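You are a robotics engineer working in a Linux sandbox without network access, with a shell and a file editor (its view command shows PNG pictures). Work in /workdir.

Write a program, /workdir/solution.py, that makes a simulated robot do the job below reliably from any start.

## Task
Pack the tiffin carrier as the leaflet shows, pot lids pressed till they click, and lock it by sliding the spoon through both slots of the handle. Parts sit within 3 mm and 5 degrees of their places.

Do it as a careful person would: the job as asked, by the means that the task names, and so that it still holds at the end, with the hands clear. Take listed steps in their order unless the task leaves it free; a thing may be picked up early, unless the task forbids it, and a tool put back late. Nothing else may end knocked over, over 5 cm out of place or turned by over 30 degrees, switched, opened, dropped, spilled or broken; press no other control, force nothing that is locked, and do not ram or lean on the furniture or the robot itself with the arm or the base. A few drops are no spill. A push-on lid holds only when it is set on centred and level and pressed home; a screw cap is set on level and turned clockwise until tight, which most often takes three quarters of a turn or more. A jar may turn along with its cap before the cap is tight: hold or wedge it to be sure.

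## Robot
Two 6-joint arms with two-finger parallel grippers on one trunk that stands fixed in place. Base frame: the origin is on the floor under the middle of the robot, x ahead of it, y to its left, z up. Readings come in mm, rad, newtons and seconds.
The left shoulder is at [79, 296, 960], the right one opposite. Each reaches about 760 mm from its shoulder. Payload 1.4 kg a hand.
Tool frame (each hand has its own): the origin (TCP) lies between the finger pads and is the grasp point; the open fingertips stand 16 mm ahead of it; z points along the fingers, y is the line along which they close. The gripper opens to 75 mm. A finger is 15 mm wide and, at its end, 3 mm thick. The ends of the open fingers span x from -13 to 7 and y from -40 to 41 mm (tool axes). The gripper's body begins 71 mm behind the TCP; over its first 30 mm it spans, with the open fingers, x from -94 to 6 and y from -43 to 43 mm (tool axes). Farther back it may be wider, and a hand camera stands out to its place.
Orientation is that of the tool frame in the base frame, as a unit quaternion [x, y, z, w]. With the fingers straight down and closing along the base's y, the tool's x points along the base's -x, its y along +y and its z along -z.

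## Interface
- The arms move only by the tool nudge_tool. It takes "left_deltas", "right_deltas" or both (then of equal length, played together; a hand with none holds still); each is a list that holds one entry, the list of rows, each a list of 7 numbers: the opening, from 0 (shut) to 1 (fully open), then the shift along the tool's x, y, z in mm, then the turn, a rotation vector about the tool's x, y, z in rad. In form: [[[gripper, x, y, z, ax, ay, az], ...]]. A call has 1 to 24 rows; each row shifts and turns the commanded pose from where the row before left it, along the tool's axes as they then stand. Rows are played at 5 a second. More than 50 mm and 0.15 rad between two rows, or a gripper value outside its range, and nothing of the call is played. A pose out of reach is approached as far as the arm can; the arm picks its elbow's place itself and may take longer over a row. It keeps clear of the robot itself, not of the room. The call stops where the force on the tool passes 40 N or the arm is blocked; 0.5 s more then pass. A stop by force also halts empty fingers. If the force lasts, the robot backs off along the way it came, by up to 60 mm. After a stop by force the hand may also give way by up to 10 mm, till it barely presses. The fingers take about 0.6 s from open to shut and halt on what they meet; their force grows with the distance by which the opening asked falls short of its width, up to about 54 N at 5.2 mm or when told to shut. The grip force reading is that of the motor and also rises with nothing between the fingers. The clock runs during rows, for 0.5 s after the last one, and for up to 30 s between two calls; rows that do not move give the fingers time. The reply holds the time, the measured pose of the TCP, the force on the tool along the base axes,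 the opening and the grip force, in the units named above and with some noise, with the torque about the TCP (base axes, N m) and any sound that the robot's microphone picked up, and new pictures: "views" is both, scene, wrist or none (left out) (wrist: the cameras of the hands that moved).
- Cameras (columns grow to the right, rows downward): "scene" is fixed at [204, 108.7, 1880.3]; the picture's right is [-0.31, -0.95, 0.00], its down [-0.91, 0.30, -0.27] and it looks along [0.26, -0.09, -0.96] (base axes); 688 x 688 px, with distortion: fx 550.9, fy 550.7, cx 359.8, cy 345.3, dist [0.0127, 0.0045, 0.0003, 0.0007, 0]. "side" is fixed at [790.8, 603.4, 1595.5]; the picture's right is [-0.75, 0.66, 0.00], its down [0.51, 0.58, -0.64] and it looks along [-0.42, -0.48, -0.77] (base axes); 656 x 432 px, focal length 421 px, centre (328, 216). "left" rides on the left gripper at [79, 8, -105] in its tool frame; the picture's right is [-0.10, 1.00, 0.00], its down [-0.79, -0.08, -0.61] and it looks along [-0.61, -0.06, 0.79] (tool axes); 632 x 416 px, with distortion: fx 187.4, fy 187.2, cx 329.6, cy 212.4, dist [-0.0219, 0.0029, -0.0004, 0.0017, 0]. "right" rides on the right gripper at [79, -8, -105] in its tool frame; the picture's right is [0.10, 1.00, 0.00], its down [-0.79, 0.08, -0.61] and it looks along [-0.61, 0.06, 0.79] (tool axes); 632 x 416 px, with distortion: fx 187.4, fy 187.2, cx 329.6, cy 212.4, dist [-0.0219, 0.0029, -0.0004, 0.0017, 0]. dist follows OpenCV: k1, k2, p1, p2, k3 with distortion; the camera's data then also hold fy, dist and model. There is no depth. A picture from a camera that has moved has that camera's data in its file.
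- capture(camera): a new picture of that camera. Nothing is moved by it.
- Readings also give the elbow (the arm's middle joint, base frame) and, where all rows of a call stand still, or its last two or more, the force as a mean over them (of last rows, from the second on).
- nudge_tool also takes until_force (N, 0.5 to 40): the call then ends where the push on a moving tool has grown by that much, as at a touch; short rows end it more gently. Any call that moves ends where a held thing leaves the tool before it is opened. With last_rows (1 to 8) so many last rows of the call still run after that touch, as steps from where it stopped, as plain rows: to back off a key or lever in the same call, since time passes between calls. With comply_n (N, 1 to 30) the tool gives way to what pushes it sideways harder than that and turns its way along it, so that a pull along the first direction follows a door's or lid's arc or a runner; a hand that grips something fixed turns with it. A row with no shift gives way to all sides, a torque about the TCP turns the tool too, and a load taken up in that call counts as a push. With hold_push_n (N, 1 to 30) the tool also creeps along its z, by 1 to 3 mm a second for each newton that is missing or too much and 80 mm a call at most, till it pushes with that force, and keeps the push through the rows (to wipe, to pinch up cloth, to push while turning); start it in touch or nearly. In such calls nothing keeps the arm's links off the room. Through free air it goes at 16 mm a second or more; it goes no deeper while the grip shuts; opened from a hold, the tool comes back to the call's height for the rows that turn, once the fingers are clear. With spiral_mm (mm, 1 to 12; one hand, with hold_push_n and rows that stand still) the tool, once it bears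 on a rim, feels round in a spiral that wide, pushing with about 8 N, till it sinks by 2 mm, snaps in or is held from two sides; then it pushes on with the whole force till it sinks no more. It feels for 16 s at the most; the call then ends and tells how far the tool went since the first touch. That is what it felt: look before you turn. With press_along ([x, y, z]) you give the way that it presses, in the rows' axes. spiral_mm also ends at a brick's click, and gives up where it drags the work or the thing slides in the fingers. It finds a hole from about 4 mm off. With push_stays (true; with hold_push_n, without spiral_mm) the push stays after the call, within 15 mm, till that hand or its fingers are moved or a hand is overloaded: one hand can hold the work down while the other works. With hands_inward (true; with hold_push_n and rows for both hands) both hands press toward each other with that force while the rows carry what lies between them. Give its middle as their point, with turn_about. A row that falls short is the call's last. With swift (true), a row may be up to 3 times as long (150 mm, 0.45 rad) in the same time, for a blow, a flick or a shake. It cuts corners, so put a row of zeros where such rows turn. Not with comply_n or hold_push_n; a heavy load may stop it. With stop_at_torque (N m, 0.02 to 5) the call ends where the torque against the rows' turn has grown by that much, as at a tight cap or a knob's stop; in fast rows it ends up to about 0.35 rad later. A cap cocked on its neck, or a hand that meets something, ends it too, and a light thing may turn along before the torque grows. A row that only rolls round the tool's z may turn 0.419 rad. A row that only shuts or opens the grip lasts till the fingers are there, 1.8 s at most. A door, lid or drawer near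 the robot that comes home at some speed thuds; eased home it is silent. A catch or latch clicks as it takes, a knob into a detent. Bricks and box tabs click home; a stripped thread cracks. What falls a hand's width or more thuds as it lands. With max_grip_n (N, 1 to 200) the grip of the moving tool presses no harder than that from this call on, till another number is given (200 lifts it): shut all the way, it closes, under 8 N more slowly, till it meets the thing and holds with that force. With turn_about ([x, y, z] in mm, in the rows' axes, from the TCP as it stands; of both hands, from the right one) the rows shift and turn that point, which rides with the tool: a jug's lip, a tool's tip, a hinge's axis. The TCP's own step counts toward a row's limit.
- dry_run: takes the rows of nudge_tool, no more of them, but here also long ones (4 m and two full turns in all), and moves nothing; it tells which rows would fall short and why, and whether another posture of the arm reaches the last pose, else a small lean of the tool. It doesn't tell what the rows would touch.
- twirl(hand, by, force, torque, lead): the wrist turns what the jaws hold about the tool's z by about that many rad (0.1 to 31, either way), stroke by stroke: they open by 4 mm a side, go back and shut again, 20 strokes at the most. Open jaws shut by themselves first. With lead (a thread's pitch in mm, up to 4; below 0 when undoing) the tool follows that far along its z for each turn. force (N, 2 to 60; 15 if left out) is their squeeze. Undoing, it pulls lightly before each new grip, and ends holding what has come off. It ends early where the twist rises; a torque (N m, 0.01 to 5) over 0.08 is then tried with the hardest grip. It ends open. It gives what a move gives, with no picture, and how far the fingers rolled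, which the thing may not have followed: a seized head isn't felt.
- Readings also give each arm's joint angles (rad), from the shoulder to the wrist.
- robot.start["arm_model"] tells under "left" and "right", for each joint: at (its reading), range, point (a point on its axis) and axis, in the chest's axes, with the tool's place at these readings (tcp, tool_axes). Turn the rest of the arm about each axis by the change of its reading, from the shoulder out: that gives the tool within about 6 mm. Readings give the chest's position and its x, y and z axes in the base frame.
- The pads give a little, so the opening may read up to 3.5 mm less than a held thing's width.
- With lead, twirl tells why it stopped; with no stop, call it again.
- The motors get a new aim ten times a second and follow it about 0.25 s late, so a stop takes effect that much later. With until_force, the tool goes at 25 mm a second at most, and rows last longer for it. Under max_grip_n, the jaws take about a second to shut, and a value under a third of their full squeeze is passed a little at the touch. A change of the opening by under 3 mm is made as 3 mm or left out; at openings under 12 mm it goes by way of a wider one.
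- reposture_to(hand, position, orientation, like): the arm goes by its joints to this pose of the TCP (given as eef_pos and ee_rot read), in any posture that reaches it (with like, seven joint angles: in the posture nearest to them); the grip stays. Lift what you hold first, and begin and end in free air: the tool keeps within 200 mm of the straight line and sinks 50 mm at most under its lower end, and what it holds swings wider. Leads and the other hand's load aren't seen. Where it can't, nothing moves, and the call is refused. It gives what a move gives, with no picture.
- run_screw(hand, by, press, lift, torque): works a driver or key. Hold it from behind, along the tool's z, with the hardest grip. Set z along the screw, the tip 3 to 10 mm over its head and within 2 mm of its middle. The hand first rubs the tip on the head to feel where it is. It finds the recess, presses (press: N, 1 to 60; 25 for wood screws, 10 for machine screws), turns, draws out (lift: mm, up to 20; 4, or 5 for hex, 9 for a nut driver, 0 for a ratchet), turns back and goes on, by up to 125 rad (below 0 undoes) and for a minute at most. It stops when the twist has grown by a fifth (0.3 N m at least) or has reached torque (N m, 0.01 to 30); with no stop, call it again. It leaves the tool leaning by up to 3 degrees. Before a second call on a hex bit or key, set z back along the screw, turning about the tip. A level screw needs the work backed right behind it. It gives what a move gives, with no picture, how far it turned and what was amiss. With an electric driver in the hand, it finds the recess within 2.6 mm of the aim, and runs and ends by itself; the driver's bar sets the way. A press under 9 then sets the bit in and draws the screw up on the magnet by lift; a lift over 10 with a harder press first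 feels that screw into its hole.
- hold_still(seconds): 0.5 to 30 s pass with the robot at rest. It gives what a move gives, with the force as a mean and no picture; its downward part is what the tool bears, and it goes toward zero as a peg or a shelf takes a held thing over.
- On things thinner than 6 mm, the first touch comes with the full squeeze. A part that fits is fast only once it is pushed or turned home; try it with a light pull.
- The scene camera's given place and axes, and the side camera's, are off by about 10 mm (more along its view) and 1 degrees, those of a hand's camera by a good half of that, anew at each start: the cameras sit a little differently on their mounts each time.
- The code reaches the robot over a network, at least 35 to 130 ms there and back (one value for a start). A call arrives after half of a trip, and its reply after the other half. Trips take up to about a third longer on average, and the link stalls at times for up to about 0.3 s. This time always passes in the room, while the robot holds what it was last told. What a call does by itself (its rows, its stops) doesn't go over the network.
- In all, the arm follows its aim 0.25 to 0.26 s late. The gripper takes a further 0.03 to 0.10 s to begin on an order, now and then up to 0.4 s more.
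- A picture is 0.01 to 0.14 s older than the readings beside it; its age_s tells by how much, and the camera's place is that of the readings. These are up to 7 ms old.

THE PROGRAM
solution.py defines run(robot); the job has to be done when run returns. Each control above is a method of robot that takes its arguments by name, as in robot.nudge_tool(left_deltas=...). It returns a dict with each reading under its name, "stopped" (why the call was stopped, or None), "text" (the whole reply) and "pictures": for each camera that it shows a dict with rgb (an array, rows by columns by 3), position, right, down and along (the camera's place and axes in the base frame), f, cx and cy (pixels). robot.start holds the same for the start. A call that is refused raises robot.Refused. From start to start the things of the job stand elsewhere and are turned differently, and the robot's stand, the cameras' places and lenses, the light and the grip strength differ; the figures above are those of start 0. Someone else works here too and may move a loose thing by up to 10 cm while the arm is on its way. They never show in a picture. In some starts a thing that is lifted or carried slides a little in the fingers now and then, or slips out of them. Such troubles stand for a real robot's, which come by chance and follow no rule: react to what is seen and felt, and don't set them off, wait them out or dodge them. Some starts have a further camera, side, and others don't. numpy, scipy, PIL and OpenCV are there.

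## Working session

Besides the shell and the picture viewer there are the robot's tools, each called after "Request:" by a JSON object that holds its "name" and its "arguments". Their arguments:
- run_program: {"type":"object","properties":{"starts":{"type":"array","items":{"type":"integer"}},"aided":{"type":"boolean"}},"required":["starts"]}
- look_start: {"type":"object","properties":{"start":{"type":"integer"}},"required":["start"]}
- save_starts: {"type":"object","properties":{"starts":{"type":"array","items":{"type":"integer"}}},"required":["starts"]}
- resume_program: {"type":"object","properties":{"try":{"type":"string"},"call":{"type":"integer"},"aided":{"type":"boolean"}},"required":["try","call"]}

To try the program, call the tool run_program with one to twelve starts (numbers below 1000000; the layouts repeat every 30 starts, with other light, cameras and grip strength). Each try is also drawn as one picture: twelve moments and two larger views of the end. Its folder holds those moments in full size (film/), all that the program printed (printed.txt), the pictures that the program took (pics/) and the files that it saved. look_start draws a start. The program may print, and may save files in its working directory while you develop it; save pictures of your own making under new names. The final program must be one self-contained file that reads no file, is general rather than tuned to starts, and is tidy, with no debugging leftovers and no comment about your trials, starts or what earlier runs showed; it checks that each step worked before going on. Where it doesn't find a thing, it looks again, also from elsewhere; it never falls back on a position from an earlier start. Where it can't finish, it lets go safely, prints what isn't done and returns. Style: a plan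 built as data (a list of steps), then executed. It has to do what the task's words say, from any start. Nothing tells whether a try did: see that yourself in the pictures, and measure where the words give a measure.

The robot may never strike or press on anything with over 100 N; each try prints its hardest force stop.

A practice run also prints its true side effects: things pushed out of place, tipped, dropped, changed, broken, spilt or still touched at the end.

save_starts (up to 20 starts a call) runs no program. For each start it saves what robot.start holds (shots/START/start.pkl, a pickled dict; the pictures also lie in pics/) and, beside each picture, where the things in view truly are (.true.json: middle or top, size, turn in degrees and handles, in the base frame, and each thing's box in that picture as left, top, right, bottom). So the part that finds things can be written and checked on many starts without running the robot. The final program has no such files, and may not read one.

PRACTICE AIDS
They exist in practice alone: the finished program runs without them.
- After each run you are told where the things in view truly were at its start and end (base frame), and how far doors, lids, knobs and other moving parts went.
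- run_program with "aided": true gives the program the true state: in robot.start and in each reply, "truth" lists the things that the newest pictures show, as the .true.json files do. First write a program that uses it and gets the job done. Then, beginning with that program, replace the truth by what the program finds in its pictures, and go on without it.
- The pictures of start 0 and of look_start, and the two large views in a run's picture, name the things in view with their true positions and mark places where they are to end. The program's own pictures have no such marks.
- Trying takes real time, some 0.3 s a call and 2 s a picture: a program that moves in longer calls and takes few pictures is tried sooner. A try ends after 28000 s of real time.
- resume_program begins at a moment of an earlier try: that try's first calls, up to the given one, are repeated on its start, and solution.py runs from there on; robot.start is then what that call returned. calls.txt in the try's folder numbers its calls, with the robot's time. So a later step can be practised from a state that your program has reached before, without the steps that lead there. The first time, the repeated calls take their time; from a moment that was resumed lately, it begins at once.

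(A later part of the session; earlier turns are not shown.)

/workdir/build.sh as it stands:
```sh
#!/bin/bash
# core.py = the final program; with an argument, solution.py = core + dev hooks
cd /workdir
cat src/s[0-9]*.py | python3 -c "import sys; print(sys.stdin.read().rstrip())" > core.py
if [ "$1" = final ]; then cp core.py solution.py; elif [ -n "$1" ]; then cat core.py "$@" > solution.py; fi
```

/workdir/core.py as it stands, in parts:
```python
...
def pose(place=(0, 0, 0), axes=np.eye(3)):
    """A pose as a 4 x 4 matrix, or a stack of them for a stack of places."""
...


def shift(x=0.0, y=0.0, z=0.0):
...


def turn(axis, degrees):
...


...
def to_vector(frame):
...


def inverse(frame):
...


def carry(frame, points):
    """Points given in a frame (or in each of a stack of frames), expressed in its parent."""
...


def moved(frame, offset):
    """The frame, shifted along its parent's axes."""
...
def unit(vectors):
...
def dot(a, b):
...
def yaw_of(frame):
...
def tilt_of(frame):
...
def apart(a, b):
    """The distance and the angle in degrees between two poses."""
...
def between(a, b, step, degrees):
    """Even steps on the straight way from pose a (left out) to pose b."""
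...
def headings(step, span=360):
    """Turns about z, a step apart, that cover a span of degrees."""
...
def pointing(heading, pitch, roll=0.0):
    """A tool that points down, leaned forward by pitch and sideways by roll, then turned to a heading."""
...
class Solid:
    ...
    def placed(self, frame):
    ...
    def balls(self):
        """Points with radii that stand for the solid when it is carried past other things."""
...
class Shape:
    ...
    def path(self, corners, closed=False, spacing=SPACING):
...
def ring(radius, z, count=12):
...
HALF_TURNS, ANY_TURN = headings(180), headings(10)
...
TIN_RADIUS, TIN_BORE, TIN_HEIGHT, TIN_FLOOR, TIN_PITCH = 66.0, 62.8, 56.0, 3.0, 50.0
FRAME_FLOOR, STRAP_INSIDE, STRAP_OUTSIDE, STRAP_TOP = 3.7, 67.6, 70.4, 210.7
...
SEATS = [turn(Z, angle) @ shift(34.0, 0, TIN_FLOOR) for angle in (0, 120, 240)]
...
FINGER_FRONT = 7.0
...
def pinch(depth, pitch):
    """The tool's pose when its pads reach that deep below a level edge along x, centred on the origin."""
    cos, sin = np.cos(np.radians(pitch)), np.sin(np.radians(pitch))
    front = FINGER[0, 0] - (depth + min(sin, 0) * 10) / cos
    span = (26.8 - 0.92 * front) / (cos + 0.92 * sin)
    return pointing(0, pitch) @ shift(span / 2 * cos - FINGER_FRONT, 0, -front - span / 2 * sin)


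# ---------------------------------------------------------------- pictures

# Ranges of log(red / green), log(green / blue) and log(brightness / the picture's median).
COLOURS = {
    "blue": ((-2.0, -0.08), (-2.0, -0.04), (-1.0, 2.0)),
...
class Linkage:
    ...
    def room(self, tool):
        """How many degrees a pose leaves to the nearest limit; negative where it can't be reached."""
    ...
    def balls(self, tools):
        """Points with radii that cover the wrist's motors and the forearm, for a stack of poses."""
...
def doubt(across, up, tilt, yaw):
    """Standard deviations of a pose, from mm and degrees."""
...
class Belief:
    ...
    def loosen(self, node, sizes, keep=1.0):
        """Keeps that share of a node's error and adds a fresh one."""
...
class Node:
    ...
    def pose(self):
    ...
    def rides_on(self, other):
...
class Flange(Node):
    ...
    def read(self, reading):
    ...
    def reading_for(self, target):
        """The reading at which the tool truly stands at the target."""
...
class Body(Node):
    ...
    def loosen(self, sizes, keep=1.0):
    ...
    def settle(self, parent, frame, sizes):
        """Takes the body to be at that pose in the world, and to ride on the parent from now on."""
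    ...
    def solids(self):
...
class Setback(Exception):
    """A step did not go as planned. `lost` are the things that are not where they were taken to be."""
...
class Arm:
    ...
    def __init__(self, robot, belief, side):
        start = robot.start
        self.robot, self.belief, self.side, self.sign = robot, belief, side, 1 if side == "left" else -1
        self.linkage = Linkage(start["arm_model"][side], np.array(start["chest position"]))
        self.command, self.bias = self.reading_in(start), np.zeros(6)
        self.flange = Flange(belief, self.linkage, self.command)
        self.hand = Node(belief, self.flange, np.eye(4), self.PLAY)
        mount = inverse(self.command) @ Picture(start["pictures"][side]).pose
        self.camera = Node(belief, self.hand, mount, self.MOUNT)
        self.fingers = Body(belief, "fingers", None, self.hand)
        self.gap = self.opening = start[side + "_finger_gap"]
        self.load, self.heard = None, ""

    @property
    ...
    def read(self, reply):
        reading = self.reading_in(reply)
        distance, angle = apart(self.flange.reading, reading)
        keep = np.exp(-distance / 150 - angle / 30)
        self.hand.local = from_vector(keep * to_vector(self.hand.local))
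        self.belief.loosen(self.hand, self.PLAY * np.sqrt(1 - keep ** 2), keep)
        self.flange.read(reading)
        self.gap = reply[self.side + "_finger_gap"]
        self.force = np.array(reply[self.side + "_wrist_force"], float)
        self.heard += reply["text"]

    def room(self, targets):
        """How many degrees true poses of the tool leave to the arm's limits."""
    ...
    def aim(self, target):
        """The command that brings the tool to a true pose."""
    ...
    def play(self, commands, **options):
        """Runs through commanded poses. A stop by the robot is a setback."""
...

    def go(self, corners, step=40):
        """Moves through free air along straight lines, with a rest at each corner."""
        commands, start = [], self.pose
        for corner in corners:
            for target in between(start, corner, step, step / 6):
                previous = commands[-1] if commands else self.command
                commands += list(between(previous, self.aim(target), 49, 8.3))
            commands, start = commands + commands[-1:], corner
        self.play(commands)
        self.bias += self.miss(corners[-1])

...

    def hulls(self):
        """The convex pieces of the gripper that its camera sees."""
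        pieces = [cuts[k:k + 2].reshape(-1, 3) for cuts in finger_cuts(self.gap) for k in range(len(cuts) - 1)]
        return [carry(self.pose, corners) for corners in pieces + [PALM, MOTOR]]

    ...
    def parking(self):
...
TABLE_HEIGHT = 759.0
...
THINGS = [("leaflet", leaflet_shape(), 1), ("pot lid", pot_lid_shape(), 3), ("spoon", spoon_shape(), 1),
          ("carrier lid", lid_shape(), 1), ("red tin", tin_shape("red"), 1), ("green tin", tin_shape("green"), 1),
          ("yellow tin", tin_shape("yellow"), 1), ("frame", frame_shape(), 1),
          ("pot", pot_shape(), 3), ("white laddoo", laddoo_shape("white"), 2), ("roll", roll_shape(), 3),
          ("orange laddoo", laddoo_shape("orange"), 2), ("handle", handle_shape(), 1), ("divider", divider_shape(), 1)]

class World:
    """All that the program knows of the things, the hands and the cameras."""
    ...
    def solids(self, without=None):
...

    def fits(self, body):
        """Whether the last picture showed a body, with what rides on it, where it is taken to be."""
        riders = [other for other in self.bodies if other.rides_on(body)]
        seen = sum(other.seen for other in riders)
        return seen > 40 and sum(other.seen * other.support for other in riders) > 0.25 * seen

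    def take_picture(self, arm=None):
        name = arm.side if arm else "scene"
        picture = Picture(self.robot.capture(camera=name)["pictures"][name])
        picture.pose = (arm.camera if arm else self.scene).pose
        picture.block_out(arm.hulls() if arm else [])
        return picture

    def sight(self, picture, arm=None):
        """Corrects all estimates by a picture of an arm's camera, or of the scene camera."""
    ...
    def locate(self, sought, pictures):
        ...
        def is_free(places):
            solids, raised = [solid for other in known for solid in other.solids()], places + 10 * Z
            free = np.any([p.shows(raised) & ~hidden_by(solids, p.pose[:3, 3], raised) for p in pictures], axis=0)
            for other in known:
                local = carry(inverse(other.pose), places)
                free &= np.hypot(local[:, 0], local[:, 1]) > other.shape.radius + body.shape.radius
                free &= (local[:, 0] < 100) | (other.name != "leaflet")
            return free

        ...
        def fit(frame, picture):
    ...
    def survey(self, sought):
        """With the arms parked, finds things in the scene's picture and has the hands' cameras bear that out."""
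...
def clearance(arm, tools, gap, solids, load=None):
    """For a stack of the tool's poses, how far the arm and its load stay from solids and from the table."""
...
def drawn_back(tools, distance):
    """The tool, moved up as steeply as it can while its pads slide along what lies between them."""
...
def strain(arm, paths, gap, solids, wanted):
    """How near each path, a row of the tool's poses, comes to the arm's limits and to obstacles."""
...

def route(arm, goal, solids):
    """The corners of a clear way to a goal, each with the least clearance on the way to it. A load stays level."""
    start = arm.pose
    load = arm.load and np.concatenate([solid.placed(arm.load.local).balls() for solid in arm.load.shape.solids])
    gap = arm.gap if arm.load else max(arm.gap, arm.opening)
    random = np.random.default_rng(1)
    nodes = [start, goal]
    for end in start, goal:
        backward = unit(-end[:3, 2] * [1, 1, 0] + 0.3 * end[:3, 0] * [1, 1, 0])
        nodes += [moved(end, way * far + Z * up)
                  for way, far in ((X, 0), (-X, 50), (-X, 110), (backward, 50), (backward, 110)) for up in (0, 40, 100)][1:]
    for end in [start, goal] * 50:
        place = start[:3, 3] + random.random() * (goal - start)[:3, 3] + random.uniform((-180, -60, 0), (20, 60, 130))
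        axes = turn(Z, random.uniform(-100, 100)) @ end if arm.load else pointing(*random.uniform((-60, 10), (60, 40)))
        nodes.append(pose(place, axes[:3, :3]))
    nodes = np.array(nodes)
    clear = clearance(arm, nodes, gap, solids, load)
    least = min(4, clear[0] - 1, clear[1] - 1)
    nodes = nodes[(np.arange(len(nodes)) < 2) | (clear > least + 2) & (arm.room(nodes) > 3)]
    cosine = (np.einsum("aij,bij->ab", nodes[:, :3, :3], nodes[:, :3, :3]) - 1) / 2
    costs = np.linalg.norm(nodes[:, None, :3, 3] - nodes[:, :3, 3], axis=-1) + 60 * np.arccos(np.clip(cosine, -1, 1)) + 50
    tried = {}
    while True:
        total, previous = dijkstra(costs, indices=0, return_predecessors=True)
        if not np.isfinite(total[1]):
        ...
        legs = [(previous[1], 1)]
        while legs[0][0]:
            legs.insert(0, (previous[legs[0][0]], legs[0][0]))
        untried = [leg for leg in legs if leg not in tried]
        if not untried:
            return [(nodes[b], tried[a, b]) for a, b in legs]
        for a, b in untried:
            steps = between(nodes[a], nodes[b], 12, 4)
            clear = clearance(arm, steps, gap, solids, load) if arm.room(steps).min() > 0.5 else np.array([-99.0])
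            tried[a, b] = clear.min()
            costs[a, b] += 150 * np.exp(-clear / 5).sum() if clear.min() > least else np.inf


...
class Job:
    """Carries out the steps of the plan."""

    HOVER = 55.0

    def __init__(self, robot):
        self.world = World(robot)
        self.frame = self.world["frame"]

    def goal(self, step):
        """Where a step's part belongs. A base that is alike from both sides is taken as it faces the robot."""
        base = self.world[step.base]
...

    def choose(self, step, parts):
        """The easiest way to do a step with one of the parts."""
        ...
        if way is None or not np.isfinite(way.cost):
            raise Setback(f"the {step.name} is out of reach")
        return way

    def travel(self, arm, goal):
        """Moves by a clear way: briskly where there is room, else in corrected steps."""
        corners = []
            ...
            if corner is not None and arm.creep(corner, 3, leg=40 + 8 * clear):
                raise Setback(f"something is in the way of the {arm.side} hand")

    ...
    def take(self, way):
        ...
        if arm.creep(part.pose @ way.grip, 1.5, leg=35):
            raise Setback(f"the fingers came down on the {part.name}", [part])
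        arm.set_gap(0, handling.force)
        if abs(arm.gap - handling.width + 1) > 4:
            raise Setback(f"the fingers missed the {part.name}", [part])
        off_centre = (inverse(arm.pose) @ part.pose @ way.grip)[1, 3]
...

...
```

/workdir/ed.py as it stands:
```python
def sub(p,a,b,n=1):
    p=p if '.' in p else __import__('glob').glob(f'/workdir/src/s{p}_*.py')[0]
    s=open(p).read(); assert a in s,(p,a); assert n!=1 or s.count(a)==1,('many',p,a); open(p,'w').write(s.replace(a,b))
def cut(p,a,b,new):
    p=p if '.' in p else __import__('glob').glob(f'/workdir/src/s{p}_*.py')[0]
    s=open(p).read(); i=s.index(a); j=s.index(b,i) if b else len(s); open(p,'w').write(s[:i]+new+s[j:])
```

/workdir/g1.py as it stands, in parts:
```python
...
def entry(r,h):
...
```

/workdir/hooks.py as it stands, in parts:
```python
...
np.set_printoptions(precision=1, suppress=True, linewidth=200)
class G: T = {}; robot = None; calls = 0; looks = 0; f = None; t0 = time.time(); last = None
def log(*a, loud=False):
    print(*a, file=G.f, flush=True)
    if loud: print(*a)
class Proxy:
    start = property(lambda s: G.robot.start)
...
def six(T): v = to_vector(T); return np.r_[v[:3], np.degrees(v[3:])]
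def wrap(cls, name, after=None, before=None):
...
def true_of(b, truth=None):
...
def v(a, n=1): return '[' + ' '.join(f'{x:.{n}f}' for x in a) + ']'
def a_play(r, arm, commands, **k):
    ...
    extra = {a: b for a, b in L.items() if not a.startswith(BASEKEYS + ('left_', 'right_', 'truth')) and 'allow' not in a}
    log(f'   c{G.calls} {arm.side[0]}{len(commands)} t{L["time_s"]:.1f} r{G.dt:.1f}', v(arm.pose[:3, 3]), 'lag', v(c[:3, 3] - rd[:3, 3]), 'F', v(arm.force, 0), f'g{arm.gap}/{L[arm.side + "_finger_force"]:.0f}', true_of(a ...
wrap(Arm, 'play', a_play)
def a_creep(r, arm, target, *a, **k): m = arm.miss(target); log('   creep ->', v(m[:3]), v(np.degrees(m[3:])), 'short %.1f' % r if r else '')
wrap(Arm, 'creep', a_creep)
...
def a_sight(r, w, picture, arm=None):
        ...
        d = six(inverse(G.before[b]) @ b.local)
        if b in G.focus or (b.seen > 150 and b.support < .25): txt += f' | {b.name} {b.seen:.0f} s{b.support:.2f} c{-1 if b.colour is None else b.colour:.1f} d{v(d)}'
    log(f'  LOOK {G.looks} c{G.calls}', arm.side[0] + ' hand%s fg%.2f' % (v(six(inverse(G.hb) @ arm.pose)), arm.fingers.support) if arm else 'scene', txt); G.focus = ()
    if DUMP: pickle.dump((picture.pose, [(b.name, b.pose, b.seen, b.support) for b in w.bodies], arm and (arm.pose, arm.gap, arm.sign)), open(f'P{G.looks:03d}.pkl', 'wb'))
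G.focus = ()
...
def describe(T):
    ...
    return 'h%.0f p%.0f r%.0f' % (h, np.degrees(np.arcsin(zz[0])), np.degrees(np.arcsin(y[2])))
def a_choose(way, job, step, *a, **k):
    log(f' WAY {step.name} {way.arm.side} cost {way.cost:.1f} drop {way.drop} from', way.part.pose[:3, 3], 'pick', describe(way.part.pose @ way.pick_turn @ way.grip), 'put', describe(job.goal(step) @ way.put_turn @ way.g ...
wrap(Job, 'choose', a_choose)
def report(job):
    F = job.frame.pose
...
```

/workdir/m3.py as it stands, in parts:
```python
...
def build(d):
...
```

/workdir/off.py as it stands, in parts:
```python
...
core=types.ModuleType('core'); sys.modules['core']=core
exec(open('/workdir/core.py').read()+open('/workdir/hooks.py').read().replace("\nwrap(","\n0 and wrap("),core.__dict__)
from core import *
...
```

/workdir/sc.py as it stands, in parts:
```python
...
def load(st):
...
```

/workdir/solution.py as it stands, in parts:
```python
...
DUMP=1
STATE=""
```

```bash
cd /workdir && cp -r src src_old1 && cat > /tmp/e1.py <<'EOF'
from ed import *
sub('2','''    return pointing(0, pitch) @ shift(span / 2 * cos - FINGER_FRONT, 0, -front - span / 2 * sin)
''','''    return pointing(0, pitch) @ shift(span / 2 * cos - FINGER_FRONT, 0, -front - span / 2 * sin)


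def nip(x, z, pitch):
    """The tool's pose when the spot (x, z) of its pads lies beside the origin."""
    return pointing(0, pitch) @ shift(-x, 0, -z)
''')
sub('7','''        self.load, self.heard = None, ""
''','''        self.force, self.load, self.sounds = np.zeros(3), None, []
''')
sub('7','''        self.heard += reply["text"]
''','''        if reply.get("heard"):
            self.sounds.append(str(reply["heard"]))
''')
cut('7','    def go(self','    def hulls','''    def go(self, corners):
        """Moves through free air along straight lines, with a rest at each corner."""
        commands, start, step = [], self.pose, 32 if self.load else 45
        for corner in corners:
            for target in between(start, corner, step, step / 5.6):
                previous = commands[-1] if commands else self.command
                commands += list(between(previous, self.aim(target), 49, 8.4))
            commands, start = commands + commands[-1:], corner
        self.play(commands[:-1])
        self.bias += 0.5 * self.miss(corners[-1])

    def is_at(self, target, tolerance, way):
        """Whether the fingers and their load are at a pose; a miss along the way counts half."""
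        points = np.r_[ring(25, 0), carry(self.load.local, self.load.shape.points[::8])] if self.load else ring(25, 0)
        misses = carry(target, points) - carry(self.pose, points)
        return np.sqrt(np.mean(dot(misses, misses) - 0.75 * (misses @ way) ** 2)) < tolerance

    def is_blocked(self, way):
        return (self.command - self.flange.reading)[:3, 3] @ way > 4 and -self.force @ way > 7

    def creep(self, target, tolerance, leg=50):
        """Moves straight to a pose and corrects what friction leaves. Tells whether it came within 3 mm."""
        way = unit(self.miss(target)[:3]) * (np.linalg.norm(self.miss(target)[:3]) > 3)
        points, bias = list(between(self.pose, target, leg, 20)), self.bias.copy()
        for k, point in enumerate(points + [target] * 3):
            self.play(between(self.command, self.aim(point), 14, 4))
            if self.is_blocked(way):
                short, self.bias = self.miss(target)[:3] @ way, bias
                self.play(between(self.command, self.aim(self.pose), 14, 4))
                return short < 3
            self.bias += 0.7 * self.miss(point)
            if k >= len(points) - 1 and self.is_at(target, tolerance, way):
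                break
        return self.miss(target)[:3] @ way < 3

    def press_down(self):
        """Presses a little harder each time till something clicks, and eases off. Tells whether it clicked."""
        def clicked():
            return any(word in sound for sound in self.sounds for word in ("snap", "click"))

        start = self.command
        for depth in np.arange(6, 20, 2.5):
            if clicked() or self.force[2] > 25:
                break
            self.play([moved(start, -depth * Z)])
        self.play([moved(start, -2 * Z)])
        return clicked()

    def set_gap(self, opening, force=200):
        self.opening = float(opening)
        self.play([self.command] * (1 if opening else 2), max_grip_n=force)

''')
cut('7','    def fits(self','    def take_picture','''    def fit(self, body):
        """How well the last picture showed a body, with what rides on it, where it is taken to be."""
        riders = [other for other in self.bodies if other.rides_on(body)]
        if body.colour is not None and body.colour < 0.2:
            return 0.0
        return sum(other.seen * other.support for other in riders) / max(sum(other.seen for other in riders), 40)

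''')
sub('7','''            solids, raised = [solid for other in known for solid in other.solids()], places + 10 * Z
''','''            solids = [solid for other in self.bodies if any(map(other.rides_on, known)) for solid in other.solids()]
            raised = places + 10 * Z
''')
sub('8','''    gap = arm.gap if arm.load else max(arm.gap, arm.opening)
''','')
sub('8','clearance(arm, nodes, gap, solids, load)','clearance(arm, nodes, arm.gap, solids, load)')
sub('8','clearance(arm, steps, gap, solids, load) if','clearance(arm, steps, arm.gap, solids, load) if')
EOF
PYTHONPATH=. python3 /tmp/e1.py
cat > src/s9_job.py <<'EOF'
# ---------------------------------------------------------------- how each part is handled

@dataclass
class Handling:
    """The tool's poses on a part to choose from, the part's width between the pads, and the force to hold it with.

    The fingers are `spare` wider than the part as they come and `release` wider as they leave. Where they don't fit
    in beside it, they let it go from the least of the `drops` that gives them room.
    """
    grips: np.ndarray
    width: float
    force: float = 200.0
    spare: float = 12.0
    release: float = 4.0
    drops: tuple = (0,)
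    lift: float = 55.0


def grips(places, holds, rolls=(0,)):
    return np.array([place @ turn(X, roll) @ hold for place, hold, roll in product(places, holds, rolls)])


def both_ways(places):
    return [place @ way for place in places for way in HALF_TURNS]


ACROSS = turn(Z, 90)
TIN_RIMS = both_ways([way @ shift(0, 64, TIN_HEIGHT) for way in headings(10) if abs(way[1, 1]) < 0.9])
TIN = Handling(grips(TIN_RIMS, [pinch(20, pitch) for pitch in range(10, 61, 10)]), 3, spare=20, release=12)
LADDOO = Handling(grips([shift(z=17.7)], [nip(1.5, 12, pitch) for pitch in range(0, 51, 10)], (-10, 0, 10)),
                  37, force=3, drops=(8, 12, 16, 20, 24))
HANDLING = {
    "frame": Handling(grips(both_ways([shift(0, 69, STRAP_TOP)]), [nip(-2, 3, pitch) for pitch in range(10, 61, 10)])
                      - pose((0, 0, 13), 0) + pose((0, 0, 0), 0), 2.8, spare=22, release=16, lift=12),
    "red tin": TIN, "green tin": TIN, "yellow tin": TIN, "orange laddoo": LADDOO, "white laddoo": LADDOO,
    "pot": Handling(grips([shift(z=35)], [pinch(10, pitch) for pitch in range(0, 56, 5)]), 40, force=15, release=3, drops=(0, 4)),
    "pot lid": Handling(grips([shift(z=11)], [pinch(7, pitch) for pitch in range(0, 56, 5)]), 45.5, release=3),
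    "divider": Handling(grips(both_ways([turn(Z, 45) @ shift(x, 0, 36) for x in (25, 35)]),
                              [pinch(16, pitch) for pitch in range(10, 51, 10)]), 2.6, spare=20, release=10),
    "roll": Handling(grips([shift(0, y, 10.3) @ ACROSS for y in (-12, 0, 12)], [nip(1.5, 12, pitch) for pitch in range(0, 51, 10)],
                           range(-30, 31, 10)), 21, force=3, drops=(0, 4, 8, 12, 16)),
    "carrier lid": Handling(grips([shift(z=24)], [pinch(13, pitch) for pitch in range(10, 51, 5)]), 28.4, force=40, spare=16, release=10),
    "handle": Handling(grips([shift(z=70.3) @ ACROSS], [nip(-2, 6, pitch) for pitch in range(0, 51, 10)], range(-75, 76, 15)),
                       17, release=10),
    "spoon": Handling(grips([shift(0, -88.2, 2.5) @ ACROSS], [nip(-2, 6, pitch) for pitch in range(20, 46, 5)]), 34, release=10),
}


# ---------------------------------------------------------------- the plan

@dataclass
class Step:
    """An action of the job on a part. Its place is given in the frame of its base, or in the world if it has none.

    The part comes by way of the `entry` offsets from that place, with a look at each. One that `clicks` is pressed home.
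    """
    action: str
    name: str
    base: str = None
    place: np.ndarray = None
    entry: tuple = ()
    clicks: bool = False


def from_above(*heights):
    return tuple((0, 0, height) for height in heights + (0,))


def between_the_straps(height, *lower):
    return ((-80, 0, height),) + from_above(height, *lower)


PLAN = [
    Step("draw_near", "frame", entry=from_above(12)),
    Step("pack", "red tin", "frame", shift(z=FRAME_FLOOR), between_the_straps(172, 150, 12)),
    *[Step("pack", "pot", "red tin", pose(seat[:3, 3]), from_above(65, 22, 8)) for seat in SEATS[::-1]],
    *[Step("pack", "pot lid", "red tin", pose(seat[:3, 3] + 28 * Z), from_above(38, 22, 11), clicks=True) for seat in SEATS[::-1]],
    Step("lay_flat", "carrier lid", entry=from_above(55, 12)),
    Step("pack", "green tin", "red tin", shift(z=TIN_PITCH), between_the_straps(122, 100, 12)),
    Step("pack", "divider", "green tin", shift(z=TIN_FLOOR), from_above(65, 40, 12)),
    *[Step("pack", "orange laddoo", "green tin", shift(0, y, TIN_FLOOR), from_above(65, 35)) for y in (35, -35)],
    *[Step("pack", "white laddoo", "green tin", shift(x, 0, TIN_FLOOR), from_above(65, 35)) for x in (35, -35)],
    Step("pack", "yellow tin", "green tin", shift(z=TIN_PITCH), between_the_straps(72, 50, 12)),
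    *[Step("pack", "roll", "yellow tin", shift(x, 0, TIN_FLOOR), from_above(65, 28)) for x in (-34, 0, 34)],
    Step("pack", "carrier lid", "yellow tin", shift(z=TIN_PITCH), between_the_straps(14)),
    Step("pack", "handle", "frame", shift(z=169.5), from_above(60, 45, 28)),
    Step("pack", "spoon", "frame", shift(0, -17, 181.2), tuple((0, -y, 0) for y in (200, 184, 174, 160, 100, 50, 36, 20, 0))),
]


# ---------------------------------------------------------------- the job

@dataclass
class Way:
    """Which arm takes which part from where with what grip. The turns are those that leave the part as it is."""
    cost: float
    arm: Arm
    part: Body
    origin: np.ndarray
    grip: np.ndarray
    put_turn: np.ndarray
    drop: float


class Job:
    """Carries out the steps of the plan."""

    ATTEMPTS = 5
    HOVER = 55.0
    EASY = 12.0

    def __init__(self, robot):
        self.world = World(robot)
        self.frame = self.world["frame"]
        self.lost, self.packed, self.vacated = list(self.world.bodies), [], []
        self.way, self.trail = None, []
        self.random = np.random.default_rng(0)

    # -------- choosing

    def goal(self, step):
        """Where a step's part belongs. A base that is alike from both sides is taken as it faces the robot."""
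        if step.base is None:
            return step.place
        base = self.world[step.base]
        return min(base.pose @ base.shape.turns, key=lambda frame: abs(yaw_of(frame))) @ step.place

    def candidates(self, step):
        """The parts that a step may use; one that lies amiss in the carrier comes first."""
        parts = [body for body in self.world.bodies if body.name == step.name and body not in self.packed]
        return [part for part in parts if part.parent is not None] or parts

    def choose(self, step, whim=0.0):
        """The easiest way to do a step. With some whim, a way that is nearly as easy may be taken."""
        world, handling, parts, ways = self.world, HANDLING[step.name], self.candidates(step), []
        turns, goal = parts[0].shape.turns, self.goal(step)
        offsets = np.array(step.entry, float) @ goal[:3, :3].T
        offsets = np.concatenate([between(pose(b), pose(a), 35, 1)[:, :3, 3] for a, b in zip(offsets, offsets[1:])])
        for arm in world.arms:
            picks = []
            for part in parts:
                tools = part.pose @ turns[:, None] @ handling.grips
                paths = [tools, drawn_back(tools, 25), drawn_back(tools, self.HOVER), moved(tools, handling.lift * Z)]
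                picks.append(strain(arm, np.stack(paths, 2), handling.width + handling.spare, world.solids(), 4))
            for drop in handling.drops if np.isfinite(picks).any() else ():
                tools = goal @ turns[:, None] @ handling.grips
                low = moved(tools, drop * Z)
                paths = [low, drawn_back(low, 30)] + [moved(tools, np.maximum(offset, (-np.inf, -np.inf, drop))) for offset in offsets]
                puts = strain(arm, np.stack(paths, 2), handling.width + handling.release, world.solids(parts[0]), 2)
                puts += 0.5 * drop + whim * self.random.random(puts.shape[1])
                for part, pick in zip(parts, picks):
                    k = np.argmin(pick.min(0) + puts.min(0))
                    ways.append(Way(pick[:, k].min() + puts[:, k].min(), arm, part, part.pose @ turns[pick[:, k].argmin()],
                                    handling.grips[k], turns[puts[:, k].argmin()], drop))
        way = min(ways, key=lambda way: way.cost, default=None)
        if way is None or not np.isfinite(way.cost):
            raise Setback(f"the {step.name} is out of reach")
        return way

    def rehearse(self, place, limit):
        """By how much the steps would be harder than easy with the frame at a place. Gives up at a limit."""
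        before = [(body, body.parent, body.local) for body in self.world.bodies]
        self.frame.local, total = place, 0.0
        for step in PLAN:
            if step.base is not None and total < limit:
                try:
                    way = self.choose(step)
                    part, cost = way.part, way.cost - 0.4 * way.drop
                except Setback:
                    part, cost = self.candidates(step)[0], 100.0
                total += max(0.0, cost - self.EASY)
                part.parent = self.world[step.base]
                part.local = inverse(part.parent.pose) @ self.goal(step)
                self.packed.append(part)
        for body, body.parent, body.local in before:
            self.packed = []
        return total

    # -------- moving and looking

    def travel(self, arm, goal):
        """Moves by a clear way: briskly where there is room, else in corrected steps."""
        corners = []
        for corner, clear in route(arm, goal, self.world.solids(arm.load)) + [(None, 0)]:
            if clear > 10:
                corners.append(corner)
                continue
            if corners:
                arm.go(corners)
                corners = []
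            if corner is not None and not arm.creep(corner, 3, leg=40 + 8 * max(clear, 0)):
                raise Setback(f"something is in the way of the {arm.side} hand")

    def park(self, arm):
        if apart(arm.pose, arm.parking())[0] > 60:
            self.travel(arm, arm.parking())

    def watch(self, arm, *bodies):
        """Looks closely at things, any of which may have been moved a little. What fits badly is sought more widely."""
        picture, unsure = self.world.take_picture(arm), bodies
        for factor, least in (1, 0.33), (4, 0.25):
            for body in self.world.bodies:
                if body is arm.load and body in unsure:
                    body.loosen(factor * doubt(1.5, 1.5, 2, 2))
                elif body.parent is None and body in unsure:
                    body.loosen(factor * doubt(1.5, 0.1, 0.1, 1.5))
                elif body in unsure or any(map(body.rides_on, unsure)):
                    body.loosen((factor if body in unsure else 1) * doubt(0.3, 0.1, 0.1, 0.5))
            self.world.sight(picture, arm)
            unsure = [body for body in bodies if self.world.fit(body) < least]
            if not unsure:
                return
        raise Setback(f"the {unsure[0].name} is not where it was", unsure)

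    # -------- taking and putting

    def take(self, way, step):
        arm, part, handling = way.arm, way.part, HANDLING[step.name]
        leans = tilt_of(way.origin) > 3
        part.settle(part.parent, way.origin, doubt(2, 2, 2, 2) if leans or part.parent else doubt(2, 0.3, 0.3, 2))
        self.travel(arm, drawn_back(part.pose @ way.grip, self.HOVER))
        arm.set_gap(handling.width + handling.spare)
        self.watch(arm, part)
        self.trail = [drawn_back(part.pose @ way.grip, self.HOVER)]
        if apart(arm.pose, self.trail[0])[0] > 4:
            arm.creep(self.trail[0], 2.5)
            self.watch(arm, part)
        if not arm.creep(part.pose @ way.grip, 1.2, leg=30):
            raise Setback(f"the fingers came down on the {part.name}", [part])
        arm.set_gap(0, handling.force)
        if abs(arm.gap - handling.width + 1) > 4 or arm.gap < 0.5:
            raise Setback(f"the fingers missed the {part.name}", [part])
        exits = np.array(step.entry[-2::-1]) @ self.goal(step)[:3, :3].T if part.parent else [handling.lift * Z]
        way.origin, off_centre = part.pose, (inverse(arm.pose) @ part.pose @ way.grip)[1, 3]
        part.settle(arm.hand, moved(part.pose, -off_centre * arm.pose[:3, 1]), doubt(0.5, 0.5, 1, 1))
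        arm.load, arm.sounds, self.trail = part, [], []
        for target in [moved(arm.pose, offset) for offset in exits]:
            arm.creep(target, 6, leg=60)

    def holding_at(self, way, step, offset):
        """The tool's pose when it holds the part at an offset from its place."""
        offset = np.maximum(offset, (-np.inf, -np.inf, way.drop))
        return self.goal(step) @ pose(offset) @ way.put_turn @ inverse(way.part.local)

    def advance(self, way, step, start, end):
        """Brings the held part from one offset to the next. Where it catches, it tries again a little aside."""
        arm, watched, is_last = way.arm, [way.part] + [self.frame] * (step.base is not None), not any(end)
        across = (X, Y) if start[1] == end[1] else (X, Z)
        self.trail.append(arm.pose)
        for aside in [0 * X] + [size * axis for axis in across[::-1] for size in (1.5, -1.5)]:
            if aside.any():
                arm.creep(self.trail[-1], 3)
                self.watch(arm, *watched)
                arm.creep(self.holding_at(way, step, start + aside), 1.0)
            if arm.creep(self.holding_at(way, step, end + aside), 1.5 if is_last and not way.drop else 1.0):
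                if not is_last:
                    return self.watch(arm, *watched)
                if not step.clicks or arm.press_down():
                    return None
        raise Setback(f"the {step.name} does not go in")

    def release(self, way, base):
        arm, part, handling = way.arm, way.part, HANDLING[way.part.name]
        frame = moved(part.pose, -way.drop * Z)
        if base is None:
            frame = pose((*frame[:2, 3], TABLE_HEIGHT)) @ turn(Z, yaw_of(frame))
        part.settle(base, frame, doubt(2 + 0.1 * way.drop, 1, 2, 2) if base else doubt(2, 0.3, 0.3, 2))
        arm.load, self.trail = None, []
        arm.set_gap(max(handling.width, arm.gap + 1) + handling.release)
        arm.creep(drawn_back(arm.pose, 30), 6)

    def put(self, way, step):
        arm, part = way.arm, way.part
        self.travel(arm, self.holding_at(way, step, step.entry[0]))
        part.loosen(doubt(2, 2, 3, 3))
        self.watch(arm, part, *[self.frame] * (step.base is not None))
        if not arm.is_at(self.holding_at(way, step, step.entry[0]), 2.5, 0 * Z):
            arm.creep(self.holding_at(way, step, step.entry[0]), 2)
        for start, end in zip(step.entry, step.entry[1:]):
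            self.advance(way, step, start, end)
        self.release(way, step.base and self.world[step.base])
        self.watch(arm, part, *[self.frame] * (step.base is not None))

    def move(self, step, whim):
        """Takes a part to its place and leaves it there."""
        self.way = way = self.choose(step, whim)
        for arm in self.world.arms:
            if arm is not way.arm:
                self.park(arm)
        self.take(way, step)
        self.put(way, step)

    def misfit(self, part, step):
        """How many mm and degrees a part is off its place."""
        misses = [to_vector(inverse(self.goal(step) @ way) @ part.pose) * part.shape.shown for way in part.shape.turns]
        miss = min(misses, key=lambda miss: np.linalg.norm(miss[3:]))
        return np.linalg.norm(miss[:3]), np.degrees(np.linalg.norm(miss[3:]))

    # -------- the actions

    def draw_near(self, step, whim):
        """Shifts the empty frame by less than 5 cm if that brings the steps better within reach."""
        stand = self.goal(Step("pack", "frame", "frame", np.eye(4)))
        home = self.vacated[0] if self.vacated else stand
        self.vacated = [home]
        best, least = stand, self.rehearse(stand, np.inf) - 3
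        for angle in (180, 215, 145, 250, 110):
            pull = np.clip(turn(Z, angle)[:3, 0] * 40, -36, 40)
            place = moved(home, pull) @ turn(Z, -12)
            total = self.rehearse(place, least) if least > 3 else np.inf
            if total < least:
                best, least = place, total
        if best is not stand:
            self.move(replace(step, place=best), whim)

    def lay_flat(self, step, whim):
        """A lid that leans on a tin is laid where the first tin stood, so that it doesn't fall."""
        if tilt_of(self.world[step.name].pose) > 5:
            self.move(replace(step, place=pose(self.vacated[1][:3, 3])), whim)

    def pack(self, step, whim):
        self.move(step, whim)
        distance, angle = self.misfit(self.way.part, step)
        if distance > 3 or angle > 5:
            raise Setback(f"the {step.name} is {distance:.1f} mm and {angle:.1f} degrees off its place")
        self.packed.append(self.way.part)
        self.vacated.append(self.way.origin)

    # -------- after a setback

    def free_hand(self):
        """Takes the working hand back out the way it came, and puts back what it still holds."""
        way, trail, self.way, self.trail = self.way, self.trail, None, []
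        if way is None:
            return
        arm, part, handling = way.arm, way.part, HANDLING[way.part.name]
        if arm.load and arm.gap < max(handling.width - 8, 0.5):
            part.settle(None, shift(), np.zeros(6))
            arm.load = None
            self.lost.append(part)
        if not arm.load and not arm.opening:
            arm.set_gap(handling.width + handling.release)
        for target in trail[::-1]:
            arm.creep(target, 3)
        if arm.load:
            self.way, tool = way, way.origin @ inverse(part.local)
            self.travel(arm, moved(tool, handling.lift * Z))
            arm.creep(tool, 2, leg=15)
            self.release(replace(way, drop=0), None)
            self.way = None
            self.lost.append(part)

    def find_lost(self):
        for arm in self.world.arms:
            self.park(arm)
        self.world.survey([body for body in self.world.bodies if body in self.lost])
        self.lost = []

    def do(self, step):
        """Does one step, and begins it anew after a setback."""
        for attempt in range(self.ATTEMPTS):
            try:
                self.free_hand()
                if self.lost:
                    self.find_lost()
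                getattr(self, step.action)(step, whim=2.0 * attempt)
                self.way = None
                return True
            except Setback as setback:
                print(f"{step.name}: {setback}")
                self.lost += setback.lost
        return False

    def finish(self):
        """Lets go of whatever is held and takes the hands away."""
        for action in self.free_hand, *[lambda arm=arm: self.park(arm) for arm in self.world.arms]:
            try:
                action()
            except Setback as setback:
                print(setback)


def run(robot):
    job, steps = Job(robot), list(PLAN)
    while steps and job.do(steps[0]):
        steps.pop(0)
    job.finish()
    left = [step.name for step in steps if step.action == "pack"]
    print("Not done: " + ", ".join(left) if left else "The carrier is packed and locked.")
EOF
python3 - <<'EOF'
import sys; sys.path.insert(0,'/workdir')
from ed import *
sub('9','''    "frame": Handling(grips(both_ways([shift(0, 69, STRAP_TOP)]), [nip(-2, 3, pitch) for pitch in range(10, 61, 10)])
                      - pose((0, 0, 13), 0) + pose((0, 0, 0), 0), 2.8, spare=22, release=16, lift=12),
''','''    "frame": Handling(grips(both_ways([shift(0, 69, STRAP_TOP - 11)]), [nip(-2, 3, pitch) for pitch in range(10, 61, 10)]),
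                      2.8, spare=22, release=16, lift=12),
''')
EOF
./build.sh; python3 -c "import core"
```

```text
(no output)
```

```bash
cd /workdir && cat > /tmp/e2.py <<'EOF'
from ed import *
sub('9','''        self.lost, self.packed, self.vacated = list(self.world.bodies), [], []
''','''        self.lost, self.packed, self.homes = list(self.world.bodies), [], {}
''')
sub('9','''        for body, body.parent, body.local in before:
            self.packed = []
        return total
''','''        for body, parent, local in before:
            body.parent, body.local = parent, local
        self.packed = []
        return total
''')
cut('9','    def draw_near','    def pack(','''    def is_vacant(self, place, body):
        """Whether a tin could stand at a place if the body were away."""
        disc = carry(place, np.r_[ring(70, 8, 36), ring(35, 8)])
        return all(solid.distance(disc).min() > 12 for solid in self.world.solids(body))

    def draw_near(self, step, whim):
        """Shifts the empty frame by less than 5 cm from its home if that brings the steps better within reach."""
        home = min(self.homes[self.frame] @ HALF_TURNS, key=lambda frame: abs(yaw_of(frame)))
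        best, least = None, self.rehearse(self.frame.pose, np.inf) - 3
        for angle in 180, 215, 145, 250, 110:
            place = moved(home, np.maximum(40 * turn(Z, angle)[:3, 0], (-36, -40, 0))) @ turn(Z, -12)
            if least > 3 and self.is_vacant(place, self.frame):
                total = self.rehearse(place, least)
                best, least = (place, total) if total < least else (best, least)
        if best is not None:
            self.move(replace(step, place=best), whim)

    def lay_flat(self, step, whim):
        """A lid that leans on a tin is laid where the first tin stood, so that it doesn't fall."""
        if tilt_of(self.world[step.name].pose) > 5:
            self.move(replace(step, place=pose(self.homes[self.packed[0]][:3, 3])), whim)

''')
sub('9','''        self.vacated.append(self.way.origin)
''','''        self.homes[self.way.part] = self.way.origin
''')
sub('9','''        self.lost = []

''','''        self.lost, self.homes = [], self.homes or {self.frame: self.frame.pose}

''')
EOF
PYTHONPATH=. python3 /tmp/e2.py; ./build.sh
python3 - <<'EOF'
s=open('/workdir/hooks.py').read()
i=s.index('def report(job)')
s=s[:i]+'''def a_reh(r, job, place, limit): log(' REHEARSE', v(six(place)), '%.1f' % r, 'cpu %.0f' % time.process_time())
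_reh = Job.rehearse
def rehearse(job, place, limit):
    G.quiet = True; r = _reh(job, place, limit); G.quiet = False; a_reh(r, job, place, limit); return r
Job.rehearse = rehearse
wrap(Job, 'misfit', lambda r, job, part, step: log('  MISFIT', part.name, v(r), v(six(inverse(job.goal(step)) @ part.pose))))
_print = print
def print(*a, **k):
    if 'file' not in k: _print('!!', *a, file=G.f, flush=True)
    _print(*a, **k)
def report(job):
    F = job.frame.pose
    log('  FRAME', v(six(F)), *[f'| {b.name} {v(six(inverse(F) @ b.pose))} {true_of(b)}' for b in job.packed][-4:])
def run(robot):
    G.robot = robot; G.f = open('log.txt', 'w'); first = 0
    key = round(robot.start['left_eef_pos'][0] + robot.start['right_eef_pos'][1], 1); steps = SUBSETS.get(key, SUBSETS[None])
    log('BEGIN', time.time(), key, steps)
    try:
        if STATE: job, first, G.calls, G.looks = pickle.loads(zlib.decompress(base64.b64decode(STATE)))
        else: job = Job(Proxy())
        for k in [k for k in steps if k >= first]:
            open(f'S{k:02d}.bin', 'wb').write(zlib.compress(pickle.dumps((job, k, G.calls, G.looks))))
            log(f'STEP {k} {PLAN[k].name} call {G.calls} real {time.time() - G.t0:.0f} cpu {time.process_time():.0f}', {a: (b[0], round(b[1])) for a, b in G.T.items()})
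            ok = job.do(PLAN[k]); report(job)
            if not ok:
                log('FAILED', k, PLAN[k].name, loud=True)
                if PLAN[k].name in ('frame', 'red tin', 'green tin', 'yellow tin', 'carrier lid', 'handle'): break
                job.finish(); job.lost = []
                if PLAN[k].action == 'pack': job.packed.append(job.candidates(PLAN[k])[0])
        open(f'S{k + 1:02d}.bin', 'wb').write(zlib.compress(pickle.dumps((job, k + 1, G.calls, G.looks))))
        job.finish(); log('DONE call', G.calls, loud=True)
    except Exception:
        log(traceback.format_exc()[-1500:]); print(traceback.format_exc().splitlines()[-1])
    log('END', G.calls, round(time.time() - G.t0), round(time.process_time()), G.T, G.last.get('time_s'), time.time())
'''
s=s.replace("def a_creep(r, arm, target, *a, **k): m = arm.miss(target); log('   creep ->', v(m[:3]), v(np.degrees(m[3:])), 'short %.1f' % r if r else '')","def a_creep(r, arm, target, *a, **k): m = arm.miss(target); log('   creep ->', v(m[:3]), v(np.degrees(m[3:])), '' if r else 'SHORT')")
s=s.replace("def a_choose(way, job, step, *a, **k):\n","G.quiet = False\ndef a_choose(way, job, step, *a, **k):\n    if G.quiet: return\n").replace("describe(way.part.pose @ way.pick_turn @ way.grip)","describe(way.origin @ way.grip)")
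s=s.replace("    if loud: print(*a)\n","    if loud: _print(*a)\n").replace("    print(*a, file=G.f, flush=True)\n    if loud","    _print(*a, file=G.f, flush=True)\n    if loud")
s=s.replace("_print = print\n","").replace("class G: T =","_print = print\nclass G: T =")
s=s.replace("        if b in G.focus or (b.seen > 150","        if b in G.focus or (b.seen > 100").replace("; G.focus = ()\n    if DUMP","\n    if DUMP")
s=s.replace("r or '', extra or '', k or '')","r or '', extra or '', k or '')\n    if r: log(L['text'][:1500])")
open('/workdir/hooks.py','w').write(s)
EOF
cat > mk.py <<'EOF'
# mk.py SPEC [run step]: builds the dev solution.py. SPEC like "0-22" or "0-22;5:0,1,9,15-22" (per start subsets); with run and step it holds the state saved before that step
import sys,base64,subprocess,re,os,pickle
subprocess.run(['./build.sh']); state=''; S={}
for part in sys.argv[1].split(';'):
    who,_,ks=part.rpartition(':'); ks=[k for r in ks.split(',') for k in range(int(r.split('-')[0]),int(r.split('-')[-1])+1)]
    for n in who.split(',') if who else [None]:
        if n is not None: s=pickle.load(open(f'shots/{n}/start.pkl','rb')); n=round(float(s['left_eef_pos'][0]+s['right_eef_pos'][1]),1)
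        S[n]=ks
if len(sys.argv)>3:
    import glob; d=glob.glob(f'runs/{sys.argv[2]}*')[0]; k=int(sys.argv[3]); state=base64.b64encode(open(f'{d}/S{k:02d}.bin','rb').read()).decode()
    print(d,[l for l in open(d+'/log.txt') if l.startswith((f'STEP {k} ','DONE'))])
extra=open('extra.py').read() if os.environ.get('X') else ''
open('solution.py','w').write(open('core.py').read()+open('hooks.py').read()+extra+f'\nSUBSETS={S}\nDUMP={os.environ.get("DUMP",1)}\nSTATE="{state}"\n')
EOF
cat > sc3.py <<'EOF'
# offline: rehearsal and dry plan with routes on saved worlds
from sc import *
import time
G.f=sys.stdout
def detail(job,step,way):
    H=HANDLING[step.name]; a=way.arm; T=way.origin@way.grip; P=moved(job.goal(step)@way.put_turn@way.grip,way.drop*Z); w=job.world
    c=lambda T,g,wo:clearance(a,T[None],g,w.solids(wo))[0]
    return f'{step.name[:7]} {a.side[0]} c{way.cost:.0f} d{way.drop} {describe(T)} r{a.room(T[None])[0]:.0f} c{c(T,H.width+H.spare,None):.0f} > {describe(P)} r{a.room(P[None])[0]:.0f} c{c(P,H.width+H.release,way.part):.1f}'
def jump(arm,T): arm.flange.read(arm.flange.reading_for(T))
def trav(w,arm,T):
    try: r=route(arm,T,w.solids(arm.load)); s=str([round(float(c)) for _,c in r])
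    except Setback as e: s='NOWAY'
    jump(arm,T); return s
def move(job,step,whim):
    w=job.world; job.way=way=job.choose(step); arm,part=way.arm,way.part; H=HANDLING[step.name]; txt=detail(job,step,way)
    for a in w.arms:
        if a is not arm: txt+=' park'*(trav(w,a,a.parking())=='NOWAY')
    part.local=way.origin; T=part.pose@way.grip; r1=trav(w,arm,drawn_back(T,55)); jump(arm,T); part.settle(arm.hand,part.pose,np.zeros(6)); arm.load=part; arm.gap=H.width; jump(arm,moved(T,H.lift*Z))
    r2=trav(w,arm,job.holding_at(way,step,step.entry[0])); P=job.holding_at(way,step,(0,0,0))
    part.settle(step.base and w[step.base],job.goal(step)@way.put_turn,np.zeros(6)); arm.load=None; arm.gap=H.width+H.release; jump(arm,drawn_back(P,30))
    if VERB or way.cost-.5*way.drop>14 or 'NOWAY' in r1+r2 or 'park' in txt or step.base is None: print('  ',txt,r1,r2)
Job.move=move; VERB=os.environ.get('V')
for st in map(int,sys.argv[1:]):
    job,w=load(st); job.homes={job.frame:job.frame.pose}; print('START',st,v(job.frame.pose[:2,3],0))
    for step in PLAN:
        try: getattr(job,step.action)(step,0)
        except Setback as e: print('  ',e); p=job.candidates(step)[0]; p.settle(w[step.base],job.goal(step),np.zeros(6)); job.packed.append(p)
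EOF
sed -i 's/^Job.rehearse = rehearse/Job.rehearse = rehearse/' hooks.py; export OMP_NUM_THREADS=1; (V=1 python3 sc3.py 5 > v/f1.txt 2>&1 &  python3 sc3.py 13 > v/f2.txt 2>&1; wait); cat v/f1.txt v/f2.txt | grep -v '^!!'; grep -c . v/f1.txt
```

```text
START 5 [531 -36]
 REHEARSE [531.4 -36.4 759.2 -0.1 0.1 -1.0] 103.1 cpu 4
 REHEARSE [495.4 -36.4 759.2 -0.1 0.1 -13.0] 0.0 cpu 9
   frame l c1 d0 h-1 p60 r-0 r44 c11 > h-13 p60 r-0 r55 c25.0 [25] [25]
   red tin l c1 d0 h40 p50 r0 r31 c8 > h27 p50 r-0 r29 c10.3 [17, 25] [13]
   pot r c5 d0 h10 p10 r-0 r60 c6 > h67 p10 r0 r23 c2.9 [25] [12, 5]
   pot r c6 d0 h50 p35 r0 r53 c6 > h67 p35 r0 r47 c1.8 [4, 25] [25, 3]
   pot r c3 d0 h-30 p25 r-0 r63 c6 > h-13 p25 r-0 r19 c6.9 [8, 25] [25, 19, 15]
   pot lid r c4 d0 h-0 p10 r-0 r57 c6 > h67 p10 r0 r22 c3.5 [18, 24, 16] [25, 13, 6]
   pot lid r c7 d0 h30 p35 r-0 r64 c6 > h67 p35 r0 r47 c1.3 [4, 18] [25, 3]
   pot lid r c3 d0 h-10 p30 r-0 r75 c6 > h7 p30 r-0 r35 c4.3 [9, 18] [23, 18, 6]
   green t l c1 d0 h-61 p40 r0 r40 c9 > h-73 p40 r-0 r50 c18.4 [25] [25, 25]
   divider r c4 d0 h44 p40 r-0 r51 c8 > h32 p40 r-0 r54 c2.4 [25] [17, 25, 12]
   orange  r c16 d24 h-10 p50 r-10 r59 c6 > h57 p50 r-10 r61 c3.3 [7, 15] [18, 14]
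   orange  r c16 d24 h100 p0 r-10 r17 c6 > h107 p-0 r-10 r27 c4.3 [17, 21, 14] [25, 25, 12]
   white l r c15 d20 h-10 p30 r-0 r67 c6 > h-13 p30 r-0 r20 c2.6 [13, 25] [25, 10, 19]
   white l r c15 d20 h-10 p30 r0 r34 c6 > h-13 p30 r-0 r42 c3.0 [19, 14, 18] [25, 20]
   yellow  r c1 d0 h79 p30 r-0 r43 c9 > h67 p30 r0 r43 c25.0 [19, 25] [14]
   roll r c11 d12 h-91 p30 r0 r48 c6 > h77 p30 r0 r32 c2.5 [17, 25] [25, 17]
   roll r c7 d8 h-91 p40 r-0 r37 c6 > h77 p40 r0 r35 c4.3 [14, 25] [25, 11]
   roll r c12 d8 h-91 p30 r-10 r36 c2 > h77 p30 r-10 r27 c3.1 [18, 15] [25, 13]
   carrier l c6 d0 h-10 p50 r0 r66 c2 > h-23 p50 r-0 r48 c25.0 [25] [25, 25, 8]
   handle l c2 d0 h-91 p10 r75 r25 c6 > h-102 p11 r75 r39 c25.0 [17, 25] [15, 25, 19]
   spoon r c2 d0 h89 p25 r-0 r53 c7 > h77 p25 r0 r22 c12.8 [25] [25, 15]
START 13 [582 -93]
 REHEARSE [582.1 -92.5 759.1 -0.1 -0.0 -0.1] 168.6 cpu 3
 REHEARSE [546.1 -92.5 759.1 -0.1 -0.0 -12.1] 15.9 cpu 7
 REHEARSE [549.3 -115.5 759.1 -0.1 -0.0 -12.1] 89.6 cpu 11
 REHEARSE [549.3 -69.6 759.1 -0.1 -0.0 -12.1] 0.0 cpu 15
   frame r c1 d0 h-0 p60 r-0 r60 c11 > h-12 p60 r-0 r43 c25.0 [25] [20]
   pot r c9 d0 h10 p10 r-0 r58 c6 > h68 p10 r-0 r12 c2.9 [25] NOWAY
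   pot r c6 d0 h-20 p35 r0 r67 c6 > h68 p35 r-0 r34 c1.8 NOWAY [25, 3]
   pot lid r c7 d0 h-40 p35 r-0 r59 c6 > h68 p35 r-0 r34 c1.3 NOWAY [25, 3]
   carrier l c6 d0 h-32 p37 r21 r47 c2 > h10 p45 r0 r60 c22.4 [10] [25, 23]
46
```

```bash
cd /workdir && cat > /tmp/e3.py <<'EOF'
from ed import *
cut('8','def route(',None,'''def waypoints(start, goal, count, level):
    """Poses through which a way may lead: some beside each end, and more between the two."""
    random, nodes = np.random.default_rng(count), [start, goal]
    for end in start, goal:
        backward = unit(-end[:3, 2] * [1, 1, 0] + 0.3 * end[:3, 0] * [1, 1, 0])
        nodes += [moved(end, way * far + Z * up)
                  for way, far in ((X, 0), (-X, 50), (-X, 110), (backward, 50), (backward, 110)) for up in (0, 40, 100)][1:]
    for end in [start, goal] * count:
        place = start[:3, 3] + random.random() * (goal - start)[:3, 3] + random.uniform((-180, -60, 0), (20, 60, 130))
        axes = turn(Z, random.uniform(-100, 100)) @ end if level else pointing(*random.uniform((-60, 10), (60, 40)))
        nodes.append(pose(place, axes[:3, :3]))
        step = random.random() * random.uniform((-170, -80, -10, -50), (20, 80, 90, 50))
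        nodes.append(pose(end[:3, 3] + step[:3], (turn(Z, step[3]) @ end)[:3, :3]))
    return np.array(nodes)


def route(arm, goal, solids):
    """The corners of a clear way to a goal, each with the least clearance on the way to it. A load stays level."""
    load = arm.load and np.concatenate([solid.placed(arm.load.local).balls() for solid in arm.load.shape.solids])
    for count in 50, 150, 300:
        nodes = waypoints(arm.pose, goal, count, level=arm.load is not None)
        clear = clearance(arm, nodes, arm.gap, solids, load)
        least = min(4, clear[0] - 1, clear[1] - 1)
        nodes = nodes[(np.arange(len(nodes)) < 2) | (clear > least + 1) & (arm.room(nodes) > 3)]
        cosine = (np.einsum("aij,bij->ab", nodes[:, :3, :3], nodes[:, :3, :3]) - 1) / 2
        costs = np.linalg.norm(nodes[:, None, :3, 3] - nodes[:, :3, 3], axis=-1) + 60 * np.arccos(np.clip(cosine, -1, 1)) + 50
        tried = {}
        while len(tried) < 6 * count:
            total, previous = dijkstra(costs, indices=0, return_predecessors=True)
            if not np.isfinite(total[1]):
                break
            legs = [(previous[1], 1)]
            while legs[0][0]:
                legs.insert(0, (previous[legs[0][0]], legs[0][0]))
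            untried = [leg for leg in legs if leg not in tried]
            if not untried:
                return [(nodes[b], tried[a, b]) for a, b in legs]
            for a, b in untried:
                steps = between(nodes[a], nodes[b], 12, 4)
                clear = clearance(arm, steps, arm.gap, solids, load) if arm.room(steps).min() > 0.5 else np.array([-99.0])
                tried[a, b] = clear.min()
                costs[a, b] += 150 * np.exp(-clear / 5).sum() if clear.min() > least else np.inf
    raise Setback(f"the {arm.side} arm finds no clear way")


''')
EOF
PYTHONPATH=. python3 /tmp/e3.py; ./build.sh;  export OMP_NUM_THREADS=1; time (python3 sc3.py 13 0 1 3 4 > v/f1.txt 2>&1 &  python3 sc3.py 8 16 18 22 25 29 > v/f2.txt 2>&1; wait); cat v/f1.txt v/f2.txt | grep -v '^!!'
```

```text
Still running in the background as job /tmp/bash_jobs.1000/1c5a9c46bfb5 (pid 4410).
```

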